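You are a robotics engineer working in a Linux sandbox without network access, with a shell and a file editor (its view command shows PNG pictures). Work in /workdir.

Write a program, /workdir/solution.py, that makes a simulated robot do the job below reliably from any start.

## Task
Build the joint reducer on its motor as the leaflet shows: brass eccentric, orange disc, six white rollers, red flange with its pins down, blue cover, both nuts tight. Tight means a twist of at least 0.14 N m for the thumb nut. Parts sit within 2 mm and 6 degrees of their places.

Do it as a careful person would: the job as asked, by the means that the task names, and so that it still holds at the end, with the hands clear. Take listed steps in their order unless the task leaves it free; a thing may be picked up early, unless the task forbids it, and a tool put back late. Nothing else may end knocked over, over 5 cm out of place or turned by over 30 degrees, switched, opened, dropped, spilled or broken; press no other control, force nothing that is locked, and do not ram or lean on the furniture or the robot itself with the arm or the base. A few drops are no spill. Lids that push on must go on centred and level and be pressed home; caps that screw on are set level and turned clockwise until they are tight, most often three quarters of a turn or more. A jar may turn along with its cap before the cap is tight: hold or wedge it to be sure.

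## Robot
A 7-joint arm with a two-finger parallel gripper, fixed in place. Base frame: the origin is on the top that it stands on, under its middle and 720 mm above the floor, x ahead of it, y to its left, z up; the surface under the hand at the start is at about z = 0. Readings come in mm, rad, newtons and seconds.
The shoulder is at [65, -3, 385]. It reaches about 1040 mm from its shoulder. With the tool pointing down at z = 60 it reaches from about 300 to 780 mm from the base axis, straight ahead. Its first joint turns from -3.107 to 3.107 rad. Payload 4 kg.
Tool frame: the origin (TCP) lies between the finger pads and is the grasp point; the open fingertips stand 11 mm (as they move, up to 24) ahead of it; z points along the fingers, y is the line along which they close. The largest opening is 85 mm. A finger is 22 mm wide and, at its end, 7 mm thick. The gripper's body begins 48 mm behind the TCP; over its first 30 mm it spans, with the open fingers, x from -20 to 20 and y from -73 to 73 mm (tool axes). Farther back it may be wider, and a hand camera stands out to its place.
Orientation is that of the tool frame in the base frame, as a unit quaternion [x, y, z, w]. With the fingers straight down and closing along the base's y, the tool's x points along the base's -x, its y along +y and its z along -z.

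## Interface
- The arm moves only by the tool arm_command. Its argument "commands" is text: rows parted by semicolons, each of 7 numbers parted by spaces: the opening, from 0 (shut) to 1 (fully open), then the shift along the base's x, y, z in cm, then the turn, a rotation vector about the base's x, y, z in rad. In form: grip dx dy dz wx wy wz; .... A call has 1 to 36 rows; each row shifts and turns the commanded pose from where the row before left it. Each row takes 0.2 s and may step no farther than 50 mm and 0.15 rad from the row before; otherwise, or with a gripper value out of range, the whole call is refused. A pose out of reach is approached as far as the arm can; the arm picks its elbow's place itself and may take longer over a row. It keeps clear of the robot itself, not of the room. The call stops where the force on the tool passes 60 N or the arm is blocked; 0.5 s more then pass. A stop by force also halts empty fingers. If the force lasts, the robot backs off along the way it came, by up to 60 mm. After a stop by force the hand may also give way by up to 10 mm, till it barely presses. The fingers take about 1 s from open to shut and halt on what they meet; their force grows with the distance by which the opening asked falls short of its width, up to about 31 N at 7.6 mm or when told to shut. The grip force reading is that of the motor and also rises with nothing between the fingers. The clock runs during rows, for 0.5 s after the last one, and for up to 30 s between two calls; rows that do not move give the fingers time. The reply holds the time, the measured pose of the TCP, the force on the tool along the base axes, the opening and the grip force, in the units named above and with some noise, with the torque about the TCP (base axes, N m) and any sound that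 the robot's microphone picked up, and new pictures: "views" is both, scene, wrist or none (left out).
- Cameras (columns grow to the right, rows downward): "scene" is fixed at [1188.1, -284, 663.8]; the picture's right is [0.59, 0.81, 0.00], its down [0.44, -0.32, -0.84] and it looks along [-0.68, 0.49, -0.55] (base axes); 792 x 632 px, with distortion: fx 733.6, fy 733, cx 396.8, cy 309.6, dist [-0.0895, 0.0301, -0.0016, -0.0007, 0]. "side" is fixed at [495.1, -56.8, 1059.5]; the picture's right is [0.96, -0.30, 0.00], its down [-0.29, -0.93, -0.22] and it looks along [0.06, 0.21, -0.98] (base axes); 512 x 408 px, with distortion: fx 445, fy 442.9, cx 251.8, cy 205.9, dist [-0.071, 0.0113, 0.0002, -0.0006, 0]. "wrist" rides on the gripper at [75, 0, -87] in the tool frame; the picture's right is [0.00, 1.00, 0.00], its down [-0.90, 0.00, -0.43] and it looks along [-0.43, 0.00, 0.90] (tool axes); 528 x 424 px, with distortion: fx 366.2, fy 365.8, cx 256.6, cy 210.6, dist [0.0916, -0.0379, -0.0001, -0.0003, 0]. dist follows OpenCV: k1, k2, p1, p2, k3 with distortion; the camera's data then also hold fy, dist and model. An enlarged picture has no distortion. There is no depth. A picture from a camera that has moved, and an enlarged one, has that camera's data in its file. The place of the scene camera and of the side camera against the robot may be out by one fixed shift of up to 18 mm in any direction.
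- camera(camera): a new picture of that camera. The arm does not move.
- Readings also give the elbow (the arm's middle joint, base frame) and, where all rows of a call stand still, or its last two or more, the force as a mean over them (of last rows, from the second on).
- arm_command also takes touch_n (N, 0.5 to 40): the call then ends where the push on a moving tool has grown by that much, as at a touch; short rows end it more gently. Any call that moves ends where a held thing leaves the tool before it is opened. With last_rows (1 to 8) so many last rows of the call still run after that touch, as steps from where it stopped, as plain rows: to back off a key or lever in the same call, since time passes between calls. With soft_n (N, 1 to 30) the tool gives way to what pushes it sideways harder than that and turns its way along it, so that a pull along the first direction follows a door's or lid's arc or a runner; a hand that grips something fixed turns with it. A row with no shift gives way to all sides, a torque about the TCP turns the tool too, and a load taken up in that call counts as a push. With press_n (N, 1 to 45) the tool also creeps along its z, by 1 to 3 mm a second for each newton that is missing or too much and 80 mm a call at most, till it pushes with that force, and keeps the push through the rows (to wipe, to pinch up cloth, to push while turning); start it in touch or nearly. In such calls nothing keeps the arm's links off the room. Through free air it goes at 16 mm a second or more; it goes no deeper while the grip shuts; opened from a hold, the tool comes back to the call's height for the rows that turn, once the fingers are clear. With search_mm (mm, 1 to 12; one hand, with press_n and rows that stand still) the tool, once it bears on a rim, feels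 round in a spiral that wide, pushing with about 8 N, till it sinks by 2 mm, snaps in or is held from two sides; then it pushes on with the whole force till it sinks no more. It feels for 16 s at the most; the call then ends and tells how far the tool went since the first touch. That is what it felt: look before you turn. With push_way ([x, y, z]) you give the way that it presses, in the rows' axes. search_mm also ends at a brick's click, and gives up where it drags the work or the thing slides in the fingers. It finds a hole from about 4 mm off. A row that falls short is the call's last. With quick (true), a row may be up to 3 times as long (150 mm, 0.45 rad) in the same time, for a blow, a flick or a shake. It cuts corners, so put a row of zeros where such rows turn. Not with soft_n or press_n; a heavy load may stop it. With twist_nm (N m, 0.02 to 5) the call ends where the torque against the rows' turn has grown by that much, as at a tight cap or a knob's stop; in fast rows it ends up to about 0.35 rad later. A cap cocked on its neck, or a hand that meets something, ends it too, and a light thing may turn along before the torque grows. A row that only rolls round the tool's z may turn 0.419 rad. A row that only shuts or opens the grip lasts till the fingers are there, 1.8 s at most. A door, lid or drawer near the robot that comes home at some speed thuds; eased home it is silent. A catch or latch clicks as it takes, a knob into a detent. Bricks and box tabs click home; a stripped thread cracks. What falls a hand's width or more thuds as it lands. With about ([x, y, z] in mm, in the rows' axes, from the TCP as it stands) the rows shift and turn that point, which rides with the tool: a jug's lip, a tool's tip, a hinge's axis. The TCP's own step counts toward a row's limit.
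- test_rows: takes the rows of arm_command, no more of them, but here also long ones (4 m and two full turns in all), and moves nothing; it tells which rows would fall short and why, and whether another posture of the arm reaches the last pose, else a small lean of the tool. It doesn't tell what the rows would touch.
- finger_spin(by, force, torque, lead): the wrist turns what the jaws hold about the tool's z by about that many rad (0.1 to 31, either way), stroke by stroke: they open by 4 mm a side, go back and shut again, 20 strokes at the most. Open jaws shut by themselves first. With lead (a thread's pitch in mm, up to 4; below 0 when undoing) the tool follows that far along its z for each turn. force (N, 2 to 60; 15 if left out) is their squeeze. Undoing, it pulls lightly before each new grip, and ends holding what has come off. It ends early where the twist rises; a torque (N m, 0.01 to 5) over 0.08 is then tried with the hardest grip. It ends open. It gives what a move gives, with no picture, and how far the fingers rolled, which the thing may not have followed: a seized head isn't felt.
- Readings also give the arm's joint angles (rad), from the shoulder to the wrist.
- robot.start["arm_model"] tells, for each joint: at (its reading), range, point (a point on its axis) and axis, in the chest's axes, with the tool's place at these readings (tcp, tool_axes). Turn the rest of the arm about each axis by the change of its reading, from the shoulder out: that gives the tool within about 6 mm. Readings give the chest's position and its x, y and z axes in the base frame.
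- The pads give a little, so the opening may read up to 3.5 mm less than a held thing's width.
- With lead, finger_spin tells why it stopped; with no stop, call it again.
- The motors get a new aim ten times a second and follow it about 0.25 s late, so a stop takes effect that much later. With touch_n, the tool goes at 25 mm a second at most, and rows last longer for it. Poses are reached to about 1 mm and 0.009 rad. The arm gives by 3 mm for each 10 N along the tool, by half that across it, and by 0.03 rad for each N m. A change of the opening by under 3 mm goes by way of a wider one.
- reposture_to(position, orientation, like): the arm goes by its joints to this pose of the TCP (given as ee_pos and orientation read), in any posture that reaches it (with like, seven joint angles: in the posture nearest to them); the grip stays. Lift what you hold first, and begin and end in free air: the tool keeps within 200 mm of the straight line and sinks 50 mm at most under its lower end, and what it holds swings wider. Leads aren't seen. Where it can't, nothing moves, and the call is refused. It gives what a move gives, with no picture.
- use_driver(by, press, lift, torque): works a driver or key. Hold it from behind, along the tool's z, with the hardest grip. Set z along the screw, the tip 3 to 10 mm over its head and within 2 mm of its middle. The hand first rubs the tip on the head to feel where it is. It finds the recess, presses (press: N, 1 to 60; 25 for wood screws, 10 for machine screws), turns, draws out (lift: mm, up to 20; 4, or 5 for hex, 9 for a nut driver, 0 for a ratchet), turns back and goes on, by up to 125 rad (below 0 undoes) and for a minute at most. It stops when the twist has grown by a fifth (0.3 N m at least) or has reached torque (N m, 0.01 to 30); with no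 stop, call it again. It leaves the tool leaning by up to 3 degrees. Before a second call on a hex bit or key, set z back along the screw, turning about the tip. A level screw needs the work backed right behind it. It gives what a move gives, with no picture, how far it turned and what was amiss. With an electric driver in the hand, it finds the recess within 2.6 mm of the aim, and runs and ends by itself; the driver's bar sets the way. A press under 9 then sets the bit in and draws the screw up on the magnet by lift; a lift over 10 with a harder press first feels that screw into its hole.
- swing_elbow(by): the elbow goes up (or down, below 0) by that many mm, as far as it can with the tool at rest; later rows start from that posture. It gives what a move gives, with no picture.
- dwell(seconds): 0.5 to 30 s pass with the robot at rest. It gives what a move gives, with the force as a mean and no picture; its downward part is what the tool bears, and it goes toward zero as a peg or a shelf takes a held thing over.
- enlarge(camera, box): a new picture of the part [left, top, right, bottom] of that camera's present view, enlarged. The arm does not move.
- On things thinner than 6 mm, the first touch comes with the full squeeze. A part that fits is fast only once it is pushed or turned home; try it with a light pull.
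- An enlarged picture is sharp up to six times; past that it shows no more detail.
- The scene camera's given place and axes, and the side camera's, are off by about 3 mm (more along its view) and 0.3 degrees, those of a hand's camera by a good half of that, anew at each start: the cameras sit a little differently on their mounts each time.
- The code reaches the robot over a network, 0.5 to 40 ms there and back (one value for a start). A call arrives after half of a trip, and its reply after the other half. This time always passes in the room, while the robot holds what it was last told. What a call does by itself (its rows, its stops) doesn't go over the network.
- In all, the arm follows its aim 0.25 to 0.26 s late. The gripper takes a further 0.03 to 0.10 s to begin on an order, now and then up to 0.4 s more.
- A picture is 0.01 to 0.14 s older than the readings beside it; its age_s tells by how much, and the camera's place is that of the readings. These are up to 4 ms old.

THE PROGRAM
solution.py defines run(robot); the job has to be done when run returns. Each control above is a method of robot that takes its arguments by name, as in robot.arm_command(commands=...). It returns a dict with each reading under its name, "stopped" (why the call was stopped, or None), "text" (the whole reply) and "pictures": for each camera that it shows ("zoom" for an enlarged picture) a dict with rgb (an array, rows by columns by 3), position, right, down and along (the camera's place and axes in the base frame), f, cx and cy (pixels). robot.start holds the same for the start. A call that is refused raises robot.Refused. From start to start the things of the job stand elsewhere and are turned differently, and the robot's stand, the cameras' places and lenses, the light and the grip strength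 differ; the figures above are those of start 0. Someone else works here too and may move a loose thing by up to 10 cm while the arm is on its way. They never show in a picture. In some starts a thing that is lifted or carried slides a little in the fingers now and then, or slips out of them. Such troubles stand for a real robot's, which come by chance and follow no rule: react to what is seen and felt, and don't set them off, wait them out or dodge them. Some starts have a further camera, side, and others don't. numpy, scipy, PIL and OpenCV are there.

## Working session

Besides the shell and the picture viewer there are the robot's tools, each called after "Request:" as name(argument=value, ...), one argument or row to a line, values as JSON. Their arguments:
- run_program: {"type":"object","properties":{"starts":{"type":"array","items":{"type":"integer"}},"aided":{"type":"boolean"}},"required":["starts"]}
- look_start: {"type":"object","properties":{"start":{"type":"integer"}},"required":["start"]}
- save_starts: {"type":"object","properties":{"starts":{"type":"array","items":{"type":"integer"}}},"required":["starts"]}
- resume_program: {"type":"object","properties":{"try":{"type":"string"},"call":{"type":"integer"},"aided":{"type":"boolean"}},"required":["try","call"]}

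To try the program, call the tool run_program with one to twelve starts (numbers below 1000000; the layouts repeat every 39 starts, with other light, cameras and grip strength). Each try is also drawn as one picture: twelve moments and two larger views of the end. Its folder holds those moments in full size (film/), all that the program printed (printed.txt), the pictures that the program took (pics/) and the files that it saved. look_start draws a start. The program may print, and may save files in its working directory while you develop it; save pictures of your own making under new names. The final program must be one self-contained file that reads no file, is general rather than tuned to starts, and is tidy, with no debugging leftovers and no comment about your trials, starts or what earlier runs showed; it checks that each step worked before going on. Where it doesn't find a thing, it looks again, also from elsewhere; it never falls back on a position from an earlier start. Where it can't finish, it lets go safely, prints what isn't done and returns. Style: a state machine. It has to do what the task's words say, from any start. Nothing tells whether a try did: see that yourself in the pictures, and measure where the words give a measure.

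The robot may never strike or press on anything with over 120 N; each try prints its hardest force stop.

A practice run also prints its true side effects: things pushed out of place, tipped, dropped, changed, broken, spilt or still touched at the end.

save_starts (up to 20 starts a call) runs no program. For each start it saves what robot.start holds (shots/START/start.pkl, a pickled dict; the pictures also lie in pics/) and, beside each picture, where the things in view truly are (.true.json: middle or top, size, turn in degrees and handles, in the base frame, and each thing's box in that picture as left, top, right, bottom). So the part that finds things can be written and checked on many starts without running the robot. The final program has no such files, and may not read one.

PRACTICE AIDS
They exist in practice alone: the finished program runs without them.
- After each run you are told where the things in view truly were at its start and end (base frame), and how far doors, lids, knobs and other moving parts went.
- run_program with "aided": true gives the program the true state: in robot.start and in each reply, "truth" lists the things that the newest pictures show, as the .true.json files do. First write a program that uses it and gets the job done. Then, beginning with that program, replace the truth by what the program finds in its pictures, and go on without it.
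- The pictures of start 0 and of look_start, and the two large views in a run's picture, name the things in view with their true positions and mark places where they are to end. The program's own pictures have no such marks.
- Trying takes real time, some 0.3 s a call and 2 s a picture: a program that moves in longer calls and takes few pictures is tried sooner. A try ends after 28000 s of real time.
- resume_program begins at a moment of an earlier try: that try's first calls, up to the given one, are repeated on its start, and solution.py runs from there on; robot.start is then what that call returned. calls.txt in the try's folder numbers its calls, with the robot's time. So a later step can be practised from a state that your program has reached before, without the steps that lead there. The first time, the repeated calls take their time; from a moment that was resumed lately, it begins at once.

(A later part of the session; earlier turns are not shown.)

```bash
cd /workdir && cat src/f_bench.py src/g_plan.py
```

```text
# ---------------------------------------------------------------- the bench, and moving over it

HIGH_FLOOR, LOW_FLOOR = 290.0, 42.0


class Bench:
    """What is known to stand on the bench."""

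    def __init__(self):
        self.fixtures = [Thing(PEDESTAL, Pose(np.zeros(3)))]
        self.loose = []
        self.fitted = []
        self.ground = []
        self.tint = None

    def things(self, *without):
        return [thing for thing in self.fixtures + self.loose + self.fitted if thing not in without]

    def take_stock(self, views, measured=None, missing=None):
        """Brings the list of loose things, but for one just measured, in line with what the views show."""
        for part in [thing for thing in self.loose if thing.shape is not CLUTTER and thing is not measured]:
            showing = [view for view in views if view.shows(part.pose.p, 22 * view.scale(part.pose.p))]
            if showing:
                seen = refine(part, showing, (1.5, 1.5, 0, 0, 0, 0), in_the_way(part.pose.p, showing, self.things(part)))
                if seen.score > max(0.55, part.score - 0.1):
                    part.pose = seen.pose
                elif seen.score < 0.3 and seen.shown > 4 * part.shape.size:
                    self.loose.remove(part)
        self.loose += find_parts(views, self.things(), self.tint, missing)

    def forget_clutter(self, part, reach):
        """Forgets the clutter within reach of a part that is clearly seen, as it may have been that part, seen badly."""
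        if part.score > 0.5:
            self.loose = [thing for thing in self.loose if thing.shape is not CLUTTER or apart(thing.pose.p, part.pose.p) > reach]

    def clearance(self, points, margins=0.0, without=(), floor=0.0):
        """How much room the points have beyond their margins, up to 30 mm."""
        room = np.minimum(points[..., 2] - floor, 40.0)
        for thing in self.things(*without):
            room = np.minimum(room, thing.distance(points, 40.0))
        return min(30.0, np.min(room - margins))


class Rig:
    """The arm and its camera over the bench."""

    def __init__(self, robot):
        self.robot, self.arm, self.bench = robot, Arm(robot), Bench()
        self.lens = robot.start["pictures"]["wrist"]
        self.mount_error = Pose(np.zeros(3))
        self.held = None
        self.floor = HIGH_FLOOR

    def room(self, pose, opening=None, held=None, **options):
        """The clearance of the hand at this pose, with a thing that it holds (posed in the tool's frame)."""
        points, margins = hand_points(round(self.arm.width if opening is None else opening))
        if held:
            points = np.vstack([points, held.pose @ held.shape.surface])
            margins = np.concatenate([margins, np.zeros(len(held.shape.surface))])
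        return self.bench.clearance(pose @ points, margins, **options)

    def free(self, pose):
        return self.room(pose, held=self.held, floor=self.floor)

    def route(self, goal):
        """The lowest easy way to the goal that keeps clear of everything, as poses."""
        arm, start = self.arm, self.arm.aim
        room, ease = min(13.0, self.free(start), self.free(goal)) - 1, min(0.15, arm.ease(start), arm.ease(goal)) - 0.1
        top = max(start.p[2], goal.p[2])
        levels = (None, *(z for z in (top, 100, 135, 170, 220, 280, 340) if z >= top))
        for (room, ease), level, upright in product(((room, ease), (min(room, 0.4 * room), ease - 0.2)), levels, (False, True)):
            ends = [Pose(at_height(pose.p, level or pose.p[2]), pose.R) for pose in (start, goal)]
            stops = [start, ends[0], *([self.neutral(pose) for pose in ends] if upright else []), ends[1], goal]
            poses = [pose for a, b in zip(stops, stops[1:]) if a is start or np.abs(a.p - b.p).max() + np.abs(a.R - b.R).max() > 1e-3
                     for pose in arm.path(a, b, arc=True)]
            if all(arm.ease(pose) >= ease for pose in poses) and all(self.free(pose) >= room for pose in self.dense(poses)):
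                return poses
        raise NoWay("there is no free way for the hand")

    def dense(self, poses):
        return [pose for a, b in zip([self.arm.aim, *poses], poses) for pose in self.arm.path(a, b, 24.0)]

    def neutral(self, pose):
        """An easy pose near this one, with the fingers straight down."""
        bearing, radius = self.arm.bearing(pose.p), np.clip(apart(pose.p, self.arm.shoulder), 430, 620)
        return Pose(at_height(self.arm.shoulder + radius * flat(bearing), pose.p[2]), tool_turn(bearing))

    def untwist(self):
        """Brings the arm back to its usual posture, high above everything."""
        self.arm.move(Pose(at_height(self.arm.pose.p, max(self.arm.pose.p[2], 380)), self.arm.pose.R))
        self.arm.reposture(self.neutral(self.arm.pose))

    def travel(self, goal):
        for attempt in range(4):
            self.arm.follow(self.route(goal))
            arrived = not self.arm.off(goal, 8.0, 0.06)
            if self.arm.twisted() or (attempt and not arrived):
                self.untwist()
            elif arrived:
                return
        raise Trouble("the arm does not get where it is sent")

    def stand_off(self, target, distance, slant=0.0, heading=None, spread=0.9, without=()):
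        """Moves the camera to look at the target, as nearly as it can at that slant and heading; tells if it could."""
        arm, options, without = self.arm, [], [*without, *(thing for thing in self.bench.loose if thing.shape is CLUTTER)]
        wanted = lean_and_heading(arm.aim)[1] if heading is None else heading
        for side, off in product(arm.bearing(target) + np.arange(-2.0, 2.1, 0.25), np.arange(-spread, spread + 0.01, 0.1)):
            tool = tool_turn(side, CAMERA_SLANT + slant + off)
            pose = Pose(target - tool @ (CAMERA_IN_TOOL @ (UP * distance)), tool)
            ease = arm.ease(pose)
            if ease > 0.1:
                options.append((abs(off) + (0.1 if heading is None else 0.6) * abs(wrap(side - wanted)) - 0.5 * ease, pose))
        poses = (pose for _, pose in sorted(options, key=lambda option: option[0]) if self.room(pose, FULL_OPENING, floor=self.floor) > 8
                 and self.bench.clearance(np.linspace(target, pose @ CAMERA_IN_TOOL.p, 40)[4:], without=without) > 3)
        for pose in islice(poses, 4):
            with suppress(NoWay):
                self.travel(pose)
                if arm.opening < FULL_OPENING:
                    arm.grip(FULL_OPENING)
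                return True
        return False

    def approach(self, goal):
        """Goes the last stretch to the goal gently, and corrects what the arm is off by."""
        arm = self.arm
        way = arm.aim.p - goal.p
        for rest in (14.0, 0.0):
            if arm.correct(goal.shifted(unit(way) * min(rest, np.linalg.norm(way))), 5.0, touch_n=6):
                raise Trouble("the hand met something")
        for _ in range(3):
            if apart(arm.pose.p, goal.p) > 0.5 or arm.off(goal, 1.0, 0.012):
                arm.correct(goal, touch_n=6)

    def release(self, opening):
        self.held = None
        self.arm.grip(opening)

    def feel_held(self, carried=True):
        """Measures how the part sits between the fingers: off their middle when just gripped, slid or tipped when carried."""
        shape, pose = self.held.shape, self.held.pose
        view = self.look_at(self.arm.pose @ pose.p, shape.size + 14)
        tool, spin = view.blinds[0].pose, 0.03 * (shape.fold < 24)
        if carried:
            frame = turn(swing(tool.axis, -UP)) @ tool.R
            guesses = [nudged(tool @ pose, np.array([0, 0, -slid, *(tipped * tool.R[:, 1])]))
                       for slid, tipped in product((0, 2, 4, 6, 9), (0, -0.15, 0.15))]
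            fits = [refine(Thing(shape, guess), [view], (0.15, 0.3, 1.5, 0.005, 0.04, spin), frame=frame) for guess in guesses]
            seen = best([fits[0]] + [replace(fit, score=fit.score - 0.05) for fit in fits[1:]])
        else:
            seen = refine(Thing(shape, tool @ pose), [view], (1.0, 0.5, 0.2, 0.005, 0.01, spin), frame=tool.R)
        self.held = Thing(shape, tool.inverse() @ seen.pose, seen.score)
        return view

    def view(self, picture):
        tool = stated_camera(picture) @ CAMERA_IN_TOOL.inverse()
        return View(picture, self.mount_error, [Thing(hand_shape(round(self.arm.width)), tool)])

    def look(self):
        return self.view(self.robot.camera(camera="wrist")["pictures"]["wrist"])

    def zoom(self, middle, half):
        """An enlarged view round this pixel, reaching half pixels up and down."""
        size = np.array(self.lens["rgb"].shape[1::-1])
        half = np.clip(half, size[1] / 12, size[1] / 2 - 1) * size / size[1]
        middle = np.clip(middle, half, size - half)
        box = [int(x) for x in (*(middle - half), *(middle + half))]
        return self.view(self.robot.enlarge(camera="wrist", box=box)["pictures"]["zoom"])

    def look_at(self, point, half):
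        """An enlarged view that shows at least half mm round the point."""
        local = (self.arm.pose @ CAMERA_IN_TOOL).inverse() @ point
        scale = self.lens["f"] / max(local[2], 1.0)
        return self.zoom((self.lens["cx"], self.lens["cy"]) + scale * local[:2], scale * half)

    def tiles(self):
        """Three enlarged views that together show all that the open fingers leave free."""
        size = np.array(self.lens["rgb"].shape[1::-1])
        return [self.zoom(size * middle, 0.28 * size[1]) for middle in ((0.28, 0.3), (0.72, 0.3), (0.5, 0.72))]


# ---------------------------------------------------------------- planning grasps

LEANS = np.radians([0, 15, 30, 45, 55, 62, -15, -28, -35, -46])
HEADINGS = np.arange(24) * TAU / 24
DOWNWARD = np.diag([1.0, -1.0, -1.0])


@dataclass
class Stance:
    """Where the tool takes or leaves a part, and the pose in free air that it comes from and goes back to."""
    pose: Pose
    hover: Pose
    width: float
    opening: float
    merit: float


class Planner:
    def __init__(self, rig):
        self.rig, self.arm = rig, rig.arm
        self.failed, self.used_spots = [], []

    def stance(self, pose, width, part, guided=False, need=0.5):
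        """The best way to grip or release the part with this much room for the hand, if any; a guided part may touch things."""
        rig, ease = self.rig, self.arm.ease(pose)
        if ease < 0.05 or any(np.linalg.norm(pose.p - other.p) < 6 and abs(pose.R - other.R).max() < 0.4 for other in self.failed):
            return None
        gaps = np.minimum((4.5, 2.5), (FULL_OPENING - width) / 2)
        rooms = {width + 2 * gap: min(rig.room(pose, width + 2 * gap, without=[part]), gap - 1) for gap in gaps}
        opening = max(rooms, key=rooms.get)
        room = min(rooms[opening], rig.room(pose, width, without=[part]))
        if room < need:
            return None
        held = Thing(part.shape, pose.inverse() @ part.pose)
        for way in (UP, -pose.axis):
            least = room
            for distance in (6, 12, 20, 30, 40, 50, 60, 75, 90, 110):
                hover = pose.shifted(way * distance + UP * 4)
                least = min(least, rig.room(hover, opening, None if guided else held, without=[part]))
                if least < need or self.arm.ease(hover) < 0.05:
                    break
                if rig.room(hover, opening, held, without=[part], floor=LOW_FLOOR) > 9:
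                    return Stance(pose, hover, width, opening, 0.3 * least + min(ease, 0.7))
        return None

    def seating(self, held, seat, need=0.5):
        """The best stance that puts a held part (posed in the tool's frame) on its seat."""
        width = 2 * held.shape.band.radius
        stances = [self.stance(seat @ spin @ held.pose.inverse(), width, Thing(held.shape, seat @ spin), True, need)
                   for spin in held.shape.turns()]
        return max(filter(None, stances), key=lambda stance: stance.merit, default=None)

    def trimming(self, part, height):
        """The best stance round a fitted part with the fingertips at this height on it, between the pins and with the camera toward its x."""
        width = 2 * part.shape.band.radius
        grasps = (Pose(UP * height, tool_turn(k * TAU / 6)) @ Pose(-UP * fingertip(width)) for k in (0, 1, -1))
        stances = (self.stance(part.pose @ grasp, width, part, True) for grasp in grasps)
        return max(filter(None, stances), key=lambda stance: stance.merit, default=None)

    def straight_grasp(self, part, seat):
        """A grasp with which the part can be fitted: along its axis, or a little aslant for a seat close to the robot."""
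        shape, width, guided = part.shape, 2 * part.shape.band.radius, apart(part.pose.p, seat.p) < 5
        cramped = self.arm.ease(Pose(seat.p + 25 * UP, tool_turn(self.arm.bearing(seat.p)))) < 0.2
        lean = -0.26 if cramped and shape is not NUT and not shape.lobed else 0.0
        tip = np.array([shape.band.x, 0, shape.band.high - shape.depth - 8 * lean])
        grasps = [Pose(tip, tool_turn(roll, lean)) @ Pose(-UP * fingertip(width)) for roll in ((0, np.pi) if shape.lobed else HEADINGS)]
        if shape.lobed:
            grasps = [spin @ grasp for spin in shape.turns() for grasp in grasps]
        stances = sorted(filter(None, (self.stance(part.pose @ grasp, width, part, guided) for grasp in grasps)),
                         key=lambda stance: -stance.merit)
        chosen, most = None, -np.inf
        for stance in stances:
            if stance.merit + 1.45 <= most:
                break
            seating = self.seating(Thing(shape, stance.pose.inverse() @ part.pose), seat)
            if seating and stance.merit + seating.merit > most:
                chosen, most = stance, stance.merit + seating.merit
                if shape.fold > 1 and not shape.lobed:
                    break
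        return chosen

    def slanted_grasps(self, part):
        """Grasps at any lean, as (tool pose, width, cost); the cost is less the more of the part lies well on the pads."""
        shape, pose, ways = part.shape, part.pose, []
        upward = pose.axis * np.sign(pose.axis[2])
        if upward[2] > 0.9:
            frames = [turn(swing(UP, upward)) @ turn_z(heading) for heading in HEADINGS[:12]]
        else:
            frames = [turn(bank * upward) @ turn_z(azimuth(upward)) for bank in (0, -0.4, 0.4)]
        for band in filter(None, (shape.band, shape.rim)):
            length = np.linspace((0, 0, band.low), (0, 0, band.high), 21)
            if shape.lobed:
                ways += [((pose @ spin).R @ (DOWNWARD if pose.axis[2] < 0 else np.eye(3)),
                          pose @ spin @ (length + (LOBE_CONTACT, 0, 0)), 2 * band.radius) for spin in shape.turns()]
            else:
                ways += [(frame, pose @ length, 2 * band.radius) for frame in frames]
        if upward[2] < 0.2 and shape.size < 20:
            ways.append((turn_z(azimuth(upward) + np.pi / 2), pose.p + np.linspace(-3 * UP, 3 * UP, 21), np.ptp(shape.surface[:, 2])))
        for (frame, contact, width), back, lean in product(ways, (0, np.pi), LEANS):
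            centre, tip = Pose(contact[10], frame @ tool_turn(back, lean)), fingertip(width)
            if self.arm.ease(centre.shifted(-centre.axis * (tip - 6))) < 0.05:
                continue
            for across, deep in product((0, -3, 3, -6, 6, -9, 9), (-1, 1, 3, 4.5, 6, 8, 11, 14)):
                tool = centre @ Pose(np.array([across, 0, deep - tip]))
                local = tool.inverse() @ contact
                inside = np.minimum(11.5 - abs(local[:, 0]), tip - local[:, 2])
                touching = np.clip(inside / 3, 0, 1).mean() * np.linalg.norm(contact[-1] - contact[0])
                if touching >= 4.0 and inside.max() > 2.8:
                    yield tool, width, (0.4 * angle_between(tool.axis, -UP) + 0.8 * abs(tool.R[2, 1]) + 0.02 * abs(across)
                                        - 0.25 * (min(touching, 9) + min(inside.max(), 5)))

    @staticmethod
    def rests(held, tool, width, leeway=0.0):
        """How a held part may be let go, as (cost, its pose over the origin, how far it then falls), the cheapest first."""
        shape, pose, options = held.shape, tool @ held.pose, []
        ahead, needs = unit(np.cross(tool.R[:, 1], UP)), shape.handlings(pose)
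        if abs(pose.axis @ tool.R[:, 1]) > 0.8:
            aims = [(1, unit(at_height(pose.axis, 0)))]
        else:
            aims = [(handlings + (1 <= int(needs) <= handlings), np.cos(tilt) * UP + np.sin(tilt) * ahead)
                    for degrees, handlings in shape.releases for tilt in np.radians(list({degrees, -degrees % 360}))]
        points, margins = hand_points(round(width + 3))
        for handlings, aim in aims:
            turned = turn(swing(pose.axis, aim)) @ pose.R
            rest = Pose(UP * -(shape.surface @ turned[2]).min(), turned)
            there = rest @ held.pose.inverse()
            lean = np.arctan2(there.R[2, 0], -there.R[2, 2])
            if -0.62 - leeway < lean < (1.3 if shape is COVER else 1.1) + leeway:
                fall = max(0.0, 1.2 - (points @ there.R[2] + there.p[2] - margins).min())
                options.append((3 * handlings + 0.4 * abs(lean) + 0.4 * fall, rest.shifted(fall * UP), fall))
        return sorted(options, key=lambda option: option[0])

    def regrasp(self, part):
        """A grasp with which the part can be set down on a free spot, upright if that can be."""
        options, spots = [], self.free_spots(part)
        for tool, width, own in self.slanted_grasps(part):
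            held = Thing(part.shape, tool.inverse() @ part.pose)
            options += [(own + cost, tool, width, held, rest) for cost, rest, fall in self.rests(held, tool, width)[:2] if fall < 4]
        chosen, least = None, np.inf
        for cost, tool, width, held, rest in sorted(options, key=lambda option: option[0]):
            if cost - 1.45 >= least:
                break
            stance = held.distance(hand_points(round(width + 3))[0], 5.0).min() > 0.7 and self.stance(tool, width, part)
            if stance and cost - stance.merit < least - 0.05 and self.setting(held, width, rest, spots, part):
                chosen, least = stance, cost - stance.merit
        return chosen

    def dragging(self, part):
        """How the shut fingers can bear on top of a part and draw it to where it has more room, as (stance, shift), or None."""
        rig, shifts = self.rig, []
        body, column = part.pose @ part.shape.surface[::3], at_height(part.pose.p, 0) + np.outer((5, 40, 80), UP)
        rolls = part.shape.size < 20 and abs(part.pose.axis[2]) < 0.5
        for shift in (length * flat(heading) for heading, length in product(HEADINGS, (14, 28, 45))):
            gaps = [rig.bench.clearance(body + t * shift, without=[part], floor=-50) for t in np.linspace(0, 1, 6)]
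            room = min(thing.distance(column + shift, 150.0).min() for thing in rig.bench.things(part))
            if min(gaps) > min(gaps[0], 2) - 1 and not (rolls and np.linalg.norm(np.cross(shift, part.pose.axis)) > 15):
                shifts.append((room + gaps[-1] - 0.2 * abs(apart(part.pose.p + shift, self.arm.shoulder) - 520), shift))
        for lean in (0.0, 0.3, -0.3, 0.55, -0.55, 0.8, 1.0):
            stances = []
            for heading in HEADINGS[::2]:
                pose = Pose(at_height(part.pose.p, body[:, 2].max() + 4), tool_turn(heading, lean))
                pose = pose @ Pose(np.array([9.0 * np.sign(lean), 0, -fingertip(0)]))
                while part.distance(pose @ hand_points(0)[0], 9.0).min() > 3.5 and (pose @ (UP * fingertip(0)))[2] > part.pose.p[2]:
                    pose = pose.shifted(-UP)
                stances.append(self.stance(pose, 0.0, part, True))
            for (_, shift), stance in product(sorted(shifts, key=lambda option: -option[0])[:6], filter(None, stances)):
                poses = [stance.pose.shifted(t * shift - 5 * UP) for t in np.linspace(0, 1, 6)]
                if all(self.arm.ease(pose) > 0.05 and rig.room(pose, 0, without=[part]) > 1 for pose in poses):
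                    return stance, shift
        return None

    def setting(self, held, width, rest, spots, part=None):
        """The stance with which a held part is let go like this on the first spot that suits."""
        for spot in spots:
            places = [Pose(spot, turn_z(heading)) @ rest for heading in HEADINGS]
            eases = [self.arm.ease(place @ held.pose.inverse()) for place in places]
            for k in np.argsort(eases)[::-1]:
                tool, there = places[k] @ held.pose.inverse(), Thing(held.shape, places[k])
                if eases[k] > 0.35 and self.onward(there, part) and self.rig.room(tool, width + 9, without=[part], floor=-50) > 6:
                    stance = self.stance(tool, width, there, True)
                    if stance:
                        return stance
        return None

    def onward(self, there, part):
        """Whether a part let go like this comes to stand upright, or can be taken at a slant that turns it further."""
        axis = there.pose.axis
        if there.shape.handlings(there.pose) < 1:
            return True
        headings = HEADINGS[::2] if is_upright(there.pose) else [azimuth(axis), azimuth(-axis)][:1 + there.shape.reversible]
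        turns = [tool_turn(heading + back, lean) for heading in headings for back, lean in ((0, -0.6), (np.pi, 1.05))]
        tools = [Pose(there.pose.p + 6 * UP - 20 * turned[:, 2], turned) for turned in turns]
        return any(self.arm.ease(tool) > 0.4 and self.rig.room(tool, 35, without=[part], floor=-50) > 6 for tool in tools)

    def setting_down(self, held, width):
        """The best stance to set down what is held."""
        spots = self.free_spots(Thing(held.shape, self.arm.pose @ held.pose))
        stances = (self.setting(held, width, rest, spots) for _, rest, _ in self.rests(held, self.arm.pose, width, 0.15))
        return next(filter(None, stances), None)

    def free_spots(self, part):
        """Some places, well apart and within easy reach, where the part has room on the bench, the best first."""
        bench, spots = self.rig.bench, []
        need = max(part.shape.size + 8, part.shape.band.radius + 24)
        points = np.array([point for point, room in bench.ground if room > need]).reshape(-1, 3)
        columns = points[:, None] + np.outer((5, 40, 80), UP)
        room = np.min([thing.distance(columns, 150.0).min(axis=1) for thing in bench.things(part)], axis=0)
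        reach = np.linalg.norm((points - self.arm.shoulder)[:, :2], axis=1)
        cost = 0.2 * np.linalg.norm(points - part.pose.p, axis=1) + 0.2 * abs(reach - 520) - np.minimum(room - need, 45)
        for k in np.argsort(cost):
            if (len(spots) < 16 and room[k] > need and 410 < reach[k] < 670
                    and all(apart(points[k], spot) > 50 for spot in spots + self.used_spots[-3:])):
                spots.append(points[k])
        return spots
```

```bash
cd /workdir && cat src/e_find.py src/b_arm.py
```

```text
# ---------------------------------------------------------------- finding things in pictures

def motor_guesses(view, count=3):
    """Places where the picture has a dark patch of the motor's size in lighter surroundings, the likeliest first."""
    tone = np.log(view.smooth.max(axis=2) - 16)
    pixels = np.dstack(np.meshgrid(np.arange(0, view.size[0], 2.0), np.arange(0, view.size[1], 2.0)))
    places = view.on_level(pixels, 60.0)
    scale = view.f / np.maximum((places - view.camera.p) @ view.camera.axis, 50.0)[..., None]

    def around(radius):
        return np.array([sample(tone, pixels + scale * radius * flat(k * TAU / 20)[:2], cv2.BORDER_REPLICATE) for k in range(20)])

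    merit = (np.percentile(np.maximum(around(56), around(72)), 10, axis=0)
             - np.percentile(np.vstack([around(13), around(26)]), 65, axis=0))
    merit[(np.linalg.norm(places, axis=2) > 950) | (PEDESTAL.distance(places) < 80)] = -np.inf
    guesses = []
    for _ in range(count):
        guesses.append(at_height(places[np.unravel_index(merit.argmax(), merit.shape)], 0))
        merit[np.linalg.norm(places - guesses[-1], axis=2) < 130] = -np.inf
    return guesses


def fit_motor(view, place):
    rough = best(slide(Thing(MOTOR, Pose(place, turn_z(yaw))), [view], 48, 2.5) for yaw in np.radians(np.arange(0, 180, 4)))
    return best(refine(Thing(MOTOR, rough.pose.turned(UP * k * TAU / 6)), [view], (5, 5, 3, 0, 0, 0.1),
                       reaches=(4, 3, 2, 1.2, 0.8, 0.5)) for k in range(3))


def calibrate(sightings):
    """The motor's pose and the hand camera's mounting error that best explain (view, motor's pose in it) pairs."""
    probes = np.array([[40, 0, 95], [-20, 35, 95], [-20, -35, 95], [0, 0, 10.0]])
    first = Pose(at_height(sightings[-1][1].p, 0), turn_z(sightings[-1][1].yaw))

    def unpack(x):
        return nudged(first, np.array([x[0], x[1], 0, 0, 0, x[2]])), Pose(x[3:6], turn(x[6:]))

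    def misses(x):
        motor, error = unpack(x)
        seen = [(view.project(motor @ probes, view.stated @ error) - view.project(pose @ probes)) / view.f
                for view, pose in sightings]
        return np.concatenate([np.ravel(seen) / 0.0007, x[3:6] / (1.5, 1.5, 2.5), x[6:] / 0.003])

    return unpack(optimize.least_squares(misses, np.zeros(9), x_scale=[1, 1, 0.01, 1, 1, 1] + [0.003] * 3, loss="soft_l1").x)


def find_oblongs(shape, corners, views, known, count, least, suits=lambda pose: True):
    """Up to count things of this shape, tried with each (corner, its edge's azimuth) at the end of a straight edge."""
    poses, level = [], corners[0][0][2]
    for view in views if count else []:
        ends = view.on_level(view.segments, level)
        ends = ends[np.linalg.norm(ends[:, 0] - ends[:, 1], axis=1) > 40]
        for a, b in ends[~view.hidden(ends.mean(axis=1) + 3 * UP, known + view.blinds)]:
            for (start, end), (corner, direction) in product(((a, b), (b, a)), corners):
                turned = turn_z(azimuth(end - start) - direction)
                poses.append(Pose(start - turned @ corner, turned))
    poses = list(filter(suits, poses))
    if not poses:
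        return []
    edges = shape.edges(1000 * UP)
    edges = edges[edges[:, 2] >= level - 0.1]
    points, ahead = (np.array([pose @ (edges[:, :3] + k * unit(edges[:, 3:])) for pose in poses]) for k in (0, 1))
    lengthwise = abs(unit(edges[:, 3:])[:, 0]) > 0.9
    sides = np.column_stack([lengthwise, ~lengthwise]).astype(float)
    support, shown = 0.0, 8.0
    for view in views:
        pixels, inside = view.project(points), view.shows(points)
        normals = unit(view.project(ahead) - pixels)[..., ::-1] * (1, -1)
        support, shown = support + (view.agreement(pixels, normals, 2.0) * inside) @ sides, shown + inside @ sides
    scores, found = (support / shown).min(axis=1), []
    for k in np.argsort(-scores)[:60]:
        if len(found) < count and scores[k] > least and all(
                thing.distance(poses[k].p[None] + 5 * UP, 50.0)[0] > 30 for thing in known + found):
            thing = refine(Thing(shape, poses[k]), views, (3, 3, 0, 0, 0, 0.03), known, reaches=(4, 2.5, 1.5, 1.0))
            found += [thing] * int(thing.score > 0.55)
    return found


def find_fixtures(views, motor, known):
    """Those not yet known of the two leaflets, which face the motor, and the two boards."""
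    have = [thing.shape for thing in known].count
    found = find_oblongs(LEAFLET, [((-210, 0, 1.5), 0), ((210, 0, 1.5), np.pi)], views, known, 2 - have(LEAFLET), 0.24,
                         lambda pose: (pose.inverse() @ motor.pose.p)[1] < -70)
    for board in (PEG_BOARD, DISC_HOLDER):
        x, y, z = board.solids[0].high
        corners = [((-x, -y, z), 0), ((-x, -y, z), np.pi / 2), ((x, -y, z), np.pi), ((x, -y, z), np.pi / 2)]
        found += find_oblongs(board, corners, views, known + found, 1 - have(board), 0.42)
    return found


def closed_outlines(view, scale):
    """For each pixel, how fully edges enclose it at the distance of a small part's outline."""
    field_, shares = view.edge_field(0.5), []
    for angle in np.arange(16) * TAU / 16:
        across = field_ @ np.float32([np.cos(2 * angle), np.sin(2 * angle)])
        ends = np.round(np.outer((5.5, 14.0), flat(angle)[:2]) * scale).astype(int)
        reach = abs(ends).max()
        spoke = cv2.line(np.zeros((2 * reach + 1,) * 2, np.uint8), *(tuple(map(int, end + reach)) for end in ends), 1)
        shares.append(cv2.dilate(across, spoke, borderValue=0))
    return cv2.GaussianBlur(np.sort(shares, axis=0)[:11].mean(axis=0), (0, 0), 1.5 * scale)


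HUES = {FLANGE: (-25, 25), DISC: (30, 63), ECCENTRIC: (64, 115), COVER: (-165, -105)}
PALE = (ROLLER, NUT)
VIVID = 0.38
TILTS = (0, 30, 52, 72, 90, 120, 150, 180)


def bench_tint(views):
    return np.median(np.vstack([view.tint[::8, ::8].reshape(-1, 2) for view in views]), axis=0)


def clues(view, plain, level=15.0, missing=None):
    """Pixels where something stands out from the bench's plain tint, as (strength, pixel, shapes that it may have).

    If a pale part is missing, faint clues count too.
    """
    scale, found = view.scale(view.on_level(view.size / 2, level)), []
    tint, light = view.tint - plain, np.log(view.smooth.mean(axis=2) - 16)
    hue, vivid = np.degrees(np.arctan2(tint[..., 1], tint[..., 0])), np.linalg.norm(tint, axis=2) > VIVID
    for shape, (low, high) in HUES.items():
        patch = cv2.morphologyEx(np.uint8(vivid & (hue > low) & (hue < high)), cv2.MORPH_OPEN, np.ones((3, 3)))
        _, _, boxes, middles = cv2.connectedComponentsWithStats(cv2.morphologyEx(patch, cv2.MORPH_CLOSE, np.ones((7, 7))))
        for box, middle in zip(boxes[1:], middles[1:]):
            share = box[4] / (shape.size * scale) ** 2
            if 0.45 < share < 5 and np.hypot(*box[2:4]) < 4 * shape.size * scale:
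                found.append((1 + shape.size / 10 + min(share, 2) / 4, middle, (shape,)))
    closed = closed_outlines(view, scale)
    inner, outer = (scale * np.vstack([circle_of(16, radius) for radius in radii]) for radii in ((2, 4, 6), (20, 26)))
    for pixel in np.argwhere((closed == cv2.dilate(closed, np.ones((int(14 * scale),) * 2))) & (closed > 0.36))[:, ::-1]:
        strength, colour = closed[pixel[1], pixel[0]], np.median(sample(tint, pixel + inner), axis=0)
        inside, around = (sample(light, pixel + offsets, cv2.BORDER_REPLICATE) for offsets in (inner, outer))
        on_green = np.mean(sample(tint, pixel + outer) @ (-1.0, 0.8) > 0.8) > 0.25
        if on_green or (np.linalg.norm(colour) > VIVID and colour[1] > 0):
            found += [(strength / 2, pixel.astype(float), ())] * int(strength > 0.44)
        elif strength > (0.44 if np.percentile(inside, 70) > np.median(around) + 0.03 else 0.55):
            found.append((strength, pixel.astype(float), PALE))
        elif missing in PALE and inside.max() > np.median(around) - 0.1:
            found.append((strength / 2, pixel.astype(float), (missing,)))
    return found


def attitudes(shape, tilts):
    """The turns in which a part is looked for, at these tilts in degrees, and most closely as it lies on its side."""
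    for tilt in [tilt for tilt in tilts if tilt <= 90 or not shape.reversible]:
        count = 36 if tilt == shape.lying else max(1, round(20 * np.sin(np.radians(tilt))))
        yield from (turn_z(k * TAU / count) @ turn([0, np.radians(tilt), 0]) for k in range(count))


def resting(shape, turned, level, view, pixel, share=0.0):
    """The part in this turn on this level, so that the view has its middle, or a point this share higher, at the pixel."""
    heights = shape.surface @ turned[2]
    middle = view.on_level(pixel, level - heights.min() + share * heights.max())
    return Thing(shape, Pose(at_height(middle, level - heights.min()), turned))


def polished(things, views, others):
    """The likeliest of these guesses once they are fitted; standing upright counts as more likely than not."""
    fits = []
    for thing in things:
        tilt = 0.0 if is_upright(thing.pose) else 0.15
        fit = refine(thing, views, (2, 2, 1.5, tilt, tilt, 0.15), others)
        fits.append(replace(fit, shown=fit.shown * (0.9 if tilt else 1.0)))
    return likeliest(fits, 1)[0]


def match(shapes, tilts, levels, pixel, views, others):
    """The part, resting on one of the levels, that best explains the views; the first of them shows it at the pixel."""
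    guesses = []
    for shape, level in product(shapes, levels):
        reach = 4 + 0.25 * shape.size
        spins = [Pose(np.zeros(3), turn_z(a)) for a in np.arange(0, TAU / shape.fold, 3 / shape.size)]
        step, upright, tilted = max(0.8, reach / 9), [], []
        for turned in attitudes(shape, tilts):
            thing = resting(shape, turned, level, views[0], pixel, 0.3)
            if is_upright(thing.pose):
                upright += [slide(Thing(shape, thing.pose @ spin), views[:1], reach, step, others) for spin in spins]
            else:
                tilted.append(slide(thing, views[:1], reach, max(step, 1.3), others))
        guesses += likeliest(upright, 2)
        guesses += [best(slide(Thing(shape, thing.pose @ spin), views[:2], 3, step, others) for spin in spins[::2])
                    for thing in surest([slide(thing, views[:2], 4, 1.3, others) for thing in surest(tilted, 24)], 4)]
    return polished(guesses, views, others)


def rocked(part, levels, views, others):
    """The part as it is, or shifted or tipped by a little if that explains the views better."""
    pixel, cone = views[0].project(part.pose.p), ((0.0, 1), (0.15, 8), (0.3, 12), (0.45, 16))
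    turns = [turn(tilt * flat(k * TAU / count)) @ part.pose.R for tilt, count in cone for k in range(count)]
    guesses = [slide(resting(part.shape, turned, level, views[0], pixel), views[:2], 4, 1.0, others) for turned in turns for level in levels]
    return likeliest([part, polished(surest(guesses, 3), views, others)], 1)[0]


def is_upright(pose):
    return abs(pose.axis[2]) > 0.99


def identify(shapes, place, views, things, sure=0.6):
    """The part that the views show near the place: standing if that is sure enough, else in any attitude."""
    others = in_the_way(place, views, things)
    levels, pixel = levels_near(place, others), views[0].project(place)
    thing = match(shapes, (0, 180), levels, pixel, views, others)
    if thing.score < sure or thing.pose.axis[2] < 0:
        thing = match(shapes, sorted({*TILTS, *(shape.lying for shape in shapes)}), levels, pixel, views, others)
    return rocked(thing, levels, views, others) if thing.score < (0.7 if thing.shape.size > 20 else 0.5) else thing


def pins_turn(flange, view, others):
    """The yaw of an upright flange as told by its pins in a view from low down, or None where they do not show well."""
    pose = refine(flange, [view], (1.5, 1.5, 1.5, 0, 0, 0), others).pose
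    turns = np.arange(36) * TAU / 36 / FLANGE.fold
    fits = [rated(Thing(FLANGE_PINS, pose.turned(UP * angle)), [view], others) for angle in turns]
    scores = ndimage.gaussian_filter1d([fit.score for fit in fits], 0.7, mode="wrap")
    rival = scores[abs(wrap(turns - turns[scores.argmax()], TAU / FLANGE.fold)) > 0.2].max()
    if scores.max() < rival + 0.12:
        return None
    return refine(Thing(FLANGE, fits[scores.argmax()].pose), [view], (0.5, 0.5, 0.5, 0, 0, 0.05), others, (0.6, 0.4, 0.3)).pose.yaw


def eccentric_turn(eccentric, view, others):
    """How far the fitted eccentric has turned, told by the dark hole in its top, or None where that does not show well."""
    shaft, top = Pose(np.array([THROW, 0, 0])), eccentric.pose @ (0, 0, 6)
    light, moves = np.log(view.smooth[..., 1] - 16), view.project(top + level_shifts(1.3, 0.07)) - view.project(top)
    angles, contrasts = np.linspace(-0.38, 0.38, 77), []
    for angle in angles:
        _, pixels, normals, weights = view.outline(Thing(D_HOLE, eccentric.pose @ shaft.turned(UP * angle) @ shaft.inverse()), others)
        if len(pixels) < 10:
            return None
        outside, inside = (sample(light, pixels + moves[:, None] + side * normals) for side in (-0.8, 0.8))
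        contrasts.append((np.tanh((outside - inside) / 0.5) @ weights).max() / weights.sum())
    contrasts = ndimage.gaussian_filter1d(contrasts, 2, mode="nearest")
    return angles[contrasts.argmax()] if contrasts.max() > 0.3 else None


def disc_turn(disc, view, others):
    """How far the fitted disc has turned, told by its lobes; 0 where they do not show well."""
    guesses = (Thing(DISC, disc.pose.turned(UP * angle)) for angle in np.linspace(-0.14, 0.14, 5))
    seen = best(refine(guess, [view], (1, 1, 0.5, 0.01, 0.01, 0.1), others) for guess in guesses)
    return wrap(seen.pose.yaw - disc.pose.yaw) * (seen.score > 0.45)


def settled(part, things):
    """The part at the height at which it rests, if it stands upright and is measured near that."""
    foot = (part.pose @ part.shape.surface)[:, 2].min()
    sink = min((foot - level for level in levels_near(part.pose.p, things)), key=abs)
    return replace(part, pose=part.pose.shifted(-sink * UP)) if is_upright(part.pose) and abs(sink) < 1.6 else part


def toppled(part):
    """Where a part that is let go aslant comes to stand as it tips about its lowest point, if it does."""
    if part.shape.handlings(part.pose) >= 1 or is_upright(part.pose):
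        return part
    foot = min(part.pose @ part.shape.surface, key=lambda point: point[2])
    return replace(part, pose=Pose(foot, turn(swing(part.pose.axis, UP * np.sign(part.pose.axis[2])))) @ part.pose.shifted(-foot))


def in_the_way(place, views, things):
    """Those of the things that may hide something near the place from the views."""
    sights = np.vstack([place + np.outer(np.arange(0, 200, 20), unit(view.camera.p - place)) for view in views])
    return [thing for thing in things if thing.shape is not CLUTTER and thing.distance(sights, 60.0).min() < 55]


def levels_near(place, things):
    """The heights on which something at this place may rest."""
    columns = np.array([(place[0] + x, place[1] + y, 0.0) for x, y in [(0, 0), *circle_of(6, 7.0)]])
    heights = np.arange(0.5, max(24, place[2]))
    points = columns[:, None] + np.outer(heights, UP)
    solid = np.any([np.zeros(points.shape[:2], bool)] + [thing.distance(points, 1.0) < 0 for thing in things], axis=0)
    tops = {float(top) for top in (solid * (heights + 0.5)).max(axis=1)}
    return sorted(top for top in tops if place[2] - 45 < top < heights[-1] - 1) or [0.0]


def jammed(part, things):
    """Whether a part at this pose would be inside one of the things."""
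    return any(thing.distance(part.pose @ part.shape.surface, 0.0).min() < -2.5 for thing in things)


def find_parts(views, known, plain, missing=None):
    """The parts that the views show on the bench beside the known things, and clutter where it is something else."""
    found, tried = [], []
    fixtures = [thing for thing in known if not isinstance(thing.shape, Part) and thing.shape is not CLUTTER]
    bearers = [thing for thing in known if thing.shape in (DISC, COVER) and missing in PALE]
    small = [thing for thing in known if thing not in fixtures]
    small += [Thing(thing.shape.knobs, thing.pose) for thing in fixtures if thing.shape.knobs.solids]
    every = [(view, *clue) for view in views for clue in clues(view, plain, missing=missing)]
    for view, _, pixel, shapes in sorted(every, key=lambda clue: -clue[1]):
        place, sight = view.on_level(pixel, 22.0), np.array([view.on_level(pixel, z) for z in range(6, 45, 3)])
        pale = bool(shapes) and shapes[0] in PALE
        alike = [thing for thing in small + found if (thing not in bearers if pale else not shapes or thing.shape in shapes)]
        if (np.linalg.norm(place) > 1060 or view.hidden(place[None], fixtures + view.blinds)[0]
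                or any(thing.distance(sight, 9.0).min() < 2.5 for thing in alike)
                or sum(apart(place, other) < 12 for other, kind in tried if kind == shapes) >= 2):
            continue
        tried.append((place, shapes))
        showing = [other for other in views if other is not view and other.shows(place, 12)
                   and not other.hidden(place[None], fixtures + other.blinds)[0]]
        showing = [view] + sorted(showing, key=lambda other: -unit(other.camera.p - place)[2])[:3]
        thing = identify(shapes, place, showing, known + found) if shapes else None
        score, evidence = (0.4, 0.7) if pale else (0.45, 2.0)
        if thing and thing.score > score and thing.evidence > evidence * thing.shape.size:
            found += [thing] * (not jammed(thing, bearers))
        elif len(shapes) != 1 and all(other.distance(sight, 30.0).min() > 18 for other in known + found):
            found.append(Thing(CLUTTER, Pose(at_height(view.on_level(pixel, 12.0), 0))))
    return found


def find_stray(shape, views, motor, things, plain):
    """The part of this shape that the views, the first from above, show on top of the motor, or None."""
    fits = []
    for _, pixel, shapes in clues(views[0], plain, PLATE_TOP + 20, shape):
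        place = views[0].on_level(pixel, PLATE_TOP + 20)
        if shape in shapes and apart(place, motor.pose.p) < 55:
            levels = np.arange(PLATE_TOP, 116, 4) if shape.size > 20 else levels_near(at_height(place, 116), things)
            fit = match((shape,), (15, *TILTS), levels, pixel, views, things)
            if fit.score > 0.4 and not (shape in PALE and jammed(fit, things)):
                fits.append(fit)
    return max(fits, key=lambda fit: fit.evidence, default=None)


def bare_ground(views, fixtures, parts, plain):
    """Points among the things, each with how far it is to where the views show neither bare bench nor a part."""
    ticks = np.arange(-800, 801, 8.0)
    points = np.dstack([*np.meshgrid(ticks, ticks), np.zeros((len(ticks),) * 2)]).reshape(-1, 3)
    bare = np.zeros(len(points), bool)
    for view in views:
        shown = np.flatnonzero(view.shows(points) & ~bare)
        shown = shown[~view.hidden(points[shown], fixtures + view.blinds)]
        x, y = view.project(points[shown]).astype(int).T
        bare[shown] = (np.linalg.norm(view.tint[y, x] - plain, axis=1) < 0.11) | view.hidden(points[shown], parts)
    bare = cv2.medianBlur(np.uint8(bare.reshape(len(ticks), -1)), 3)
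    among = cv2.convexHull(np.float32([thing.pose.p[:2] for thing in fixtures + parts]))
    return [(point, room) for point, room in zip(points, 8.0 * ndimage.distance_transform_edt(bare).ravel())
            if room > 20 and cv2.pointPolygonTest(among, point[:2].tolist(), True) > -30]


# ---------------------------------------------------------------- arm

UPPER_ARM, FOREARM, HAND_LENGTH = 420.8, 314.4, 309.5
FULL_OPENING = 85.0
CAMERA_SLANT = 0.4447
CAMERA_IN_TOOL = Pose(np.array([75.0, 0.0, -87.0]), turn([0, -CAMERA_SLANT, 0]) @ turn_z(np.pi / 2))
STILL = (np.zeros(3), np.zeros(3))


def tool_turn(heading, lean=0.0):
    """Fingers down with the camera's side toward heading; lean swings the fingertips that way too."""
    return turn_z(heading) @ turn([0, -lean, 0]) @ np.diag([1.0, -1.0, -1.0])


def lean_and_heading(pose):
    lean = swing(-UP, pose.axis)
    return lean, azimuth(turn(-lean) @ pose.R[:, 0])


def stated_camera(picture):
    axes = np.column_stack([picture["right"], picture["down"], picture["along"]])
    return Pose(np.array(picture["position"], float), Rotation.from_matrix(axes).as_matrix())


class Arm:
    """Moves the tool and keeps the latest readings, brought in line with the places given for the hand camera."""

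    def __init__(self, robot):
        self.robot = robot
        self.bias = np.zeros(6)
        self.note(robot.start)
        true = stated_camera(robot.start["pictures"]["wrist"]) @ CAMERA_IN_TOOL.inverse()
        self.bias = np.concatenate([true.p - self.pose.p, turn_of(true.R @ self.pose.R.T)])
        self.note(robot.start)
        self.aim, self.lags = self.pose, []
        self.shoulder = np.array(robot.start["chest position"]) + at_height(robot.start["arm_model"]["point"][0], 0)
        self.opening, self.load_width = FULL_OPENING, 0.0

    def note(self, reply):
        read = Pose(np.array(reply["ee_pos"], float), Rotation.from_quat(reply["orientation"]).as_matrix())
        self.pose = nudged(read, self.bias)
        self.force = np.array(reply["force"], float)
        self.width = reply["gripper_width"]
        self.joints = np.array(reply["joint angles"])
        return reply

    def bearing(self, point):
        return azimuth(point - self.shoulder)

    def posture(self, pose):
        """With the elbow up: the wrist's reach, the upper arm's tilt, the wrist's bend forward and aside, and its roll."""
        span = pose.p - HAND_LENGTH * pose.axis - self.shoulder
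        reach = np.linalg.norm(span)
        at_wrist, at_shoulder = (np.arccos(np.clip((near ** 2 + reach ** 2 - far ** 2) / (2 * near * reach), -1, 1))
                                 for near, far in ((FOREARM, UPPER_ARM), (UPPER_ARM, FOREARM)))
        normal = flat(azimuth(span) + np.pi / 2)
        forearm = turn(normal * at_wrist) @ span / reach
        bend = swing(forearm, pose.axis)
        forward, aside = bend @ normal, np.cross(normal, bend) @ forearm
        hinge = unit(bend) if forward > 0.1 else normal
        roll = np.arctan2(np.cross(hinge, pose.R[:, 1]) @ pose.axis, -hinge @ pose.R[:, 1])
        return reach, angle_between(UP, span) - at_shoulder, forward, aside, roll

    def ease(self, pose):
        """How far a pose is from the arm's limits: 1 is comfortable, below 0 is to be avoided."""
        reach, tilt, forward, aside, roll = self.posture(pose)
        wrist, unbent = pose.p - HAND_LENGTH * pose.axis, (forward - 0.12) / 0.4
        if reach > 620 and abs(aside) < 0.2 and forward > -0.4:
            unbent = max(unbent, 0.3)
        return min(1.0, unbent, (729 - reach) / 30, (reach - 255) / 40, (tilt - 0.05) / 0.3, (1.95 - np.hypot(forward, aside)) / 0.2,
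                   (apart(wrist, self.shoulder) - 130) / 60, (2.5 - abs(self.bearing(wrist))) / 0.4, (2.7 - abs(roll)) / 0.5)

    def path(self, start, goal, step=45.0, arc=False):
        """Poses from start to goal, straight or in an arc in front of the base; the tool rolls the way its joint allows."""
        (lean, heading), (last_lean, last_heading) = lean_and_heading(start), lean_and_heading(goal)
        bearing, last_bearing = self.bearing(start.p), self.bearing(goal.p)
        sweep = last_bearing - bearing
        roll = wrap(last_heading - heading)
        if abs(roll) > 0.5:
            roll = wrap(last_heading - last_bearing) - wrap(heading - bearing) + sweep
        radius, last_radius = apart(start.p, self.shoulder), apart(goal.p, self.shoulder)
        way = goal.p - start.p
        length = np.linalg.norm((last_radius - radius, sweep * max(radius, last_radius), way[2]) if arc else way)
        count = int(max(1, np.ceil(length / step), np.ceil((abs(roll) + np.linalg.norm(last_lean - lean)) / 0.14)))
        poses = []
        for t in np.arange(1, count + 1) / count:
            point = start.p + t * way
            if arc:
                point = at_height(self.shoulder + (radius + t * (last_radius - radius)) * flat(bearing + t * sweep), point[2])
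            poses.append(Pose(point, turn(lean + t * (last_lean - lean)) @ tool_turn(heading + t * roll)))
        return poses

    def send(self, rows, **options):
        """Runs rows of (shift, turn) with the present opening; returns why they were stopped, or None."""
        grip = self.opening / FULL_OPENING
        text = "; ".join(" ".join(f"{x:.5f}" for x in (grip, *np.divide(shift, 10), *spin)) for shift, spin in rows)
        stopped = self.note(self.robot.arm_command(commands=text, **options))["stopped"]
        for shift, spin in rows:
            self.aim = self.aim.shifted(shift).turned(spin)
        if not stopped and self.off(self.aim, 4.0, 0.03):
            self.note(self.robot.dwell(seconds=1.0))
        if stopped or self.off(self.aim, 8.0, 0.06):
            self.aim, self.lags = self.pose, []
        else:
            far = np.linalg.norm(np.sum([shift for shift, _ in rows], axis=0)) > 70
            self.lags = [*([] if far else self.lags[-3:]), (*(self.aim.p - self.pose.p), *turn_of(self.aim.R @ self.pose.R.T))]
        if self.width < 0.55 * self.load_width - 1:
            raise Dropped("the part slipped out of the fingers")
        return stopped

    def off(self, pose, distance, angle):
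        return np.linalg.norm(pose.p - self.pose.p) > distance or np.linalg.norm(turn_of(pose.R @ self.pose.R.T)) > angle

    def follow(self, poses, **options):
        rows = [(b.p - a.p, turn_of(b.R @ a.R.T)) for a, b in zip([self.aim, *poses], poses)]
        for i in range(0, len(rows), 36):
            stopped = self.send(rows[i:i + 36], **options)
            if stopped:
                return stopped
        return None

    def move(self, goal, step=45.0, **options):
        return self.follow(self.path(self.aim, goal, step), **options)

    def correct(self, goal, step=10.0, **options):
        """Moves to the goal, allowing for how far the tool has lately stayed behind its aim."""
        return self.move(nudged(goal, np.mean(self.lags or [np.zeros(6)], axis=0)), step, **options)

    def press(self, rows, **options):
        """Runs rows while the tool pushes downward with a set force."""
        self.send(rows, push_way=[0, 0, -1], **options)
        self.aim, self.lags = self.pose, []

    def grip(self, opening):
        self.opening, self.load_width = float(np.clip(opening, 0, FULL_OPENING)), 0.0
        self.send([STILL])
        return self.width

    def spin(self, **options):
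        """Turns what the fingers hold, stroke by stroke, and lets go; returns why it stopped, or None."""
        self.load_width = 0.0
        reply = self.note(self.robot.finger_spin(**options))
        self.aim, self.lags, self.opening = self.pose, [], self.width
        return reply["stopped"]

    def twisted(self):
        """Whether the elbow or the wrist has swung out of the usual posture."""
        return self.joints[5] < -0.5 or np.any(abs(self.joints[[2, 4, 6]]) > (1.3, 2.0, 2.9))

    def reposture(self, pose):
        like = [self.bearing(pose.p), 0.8, 0.0, 1.5, 0.0, 0.8, 0.0]
        self.note(self.robot.reposture_to(position=pose.p.tolist(), like=like,
                                          orientation=Rotation.from_matrix(pose.R).as_quat().tolist()))
        self.aim, self.lags = self.pose, []
```

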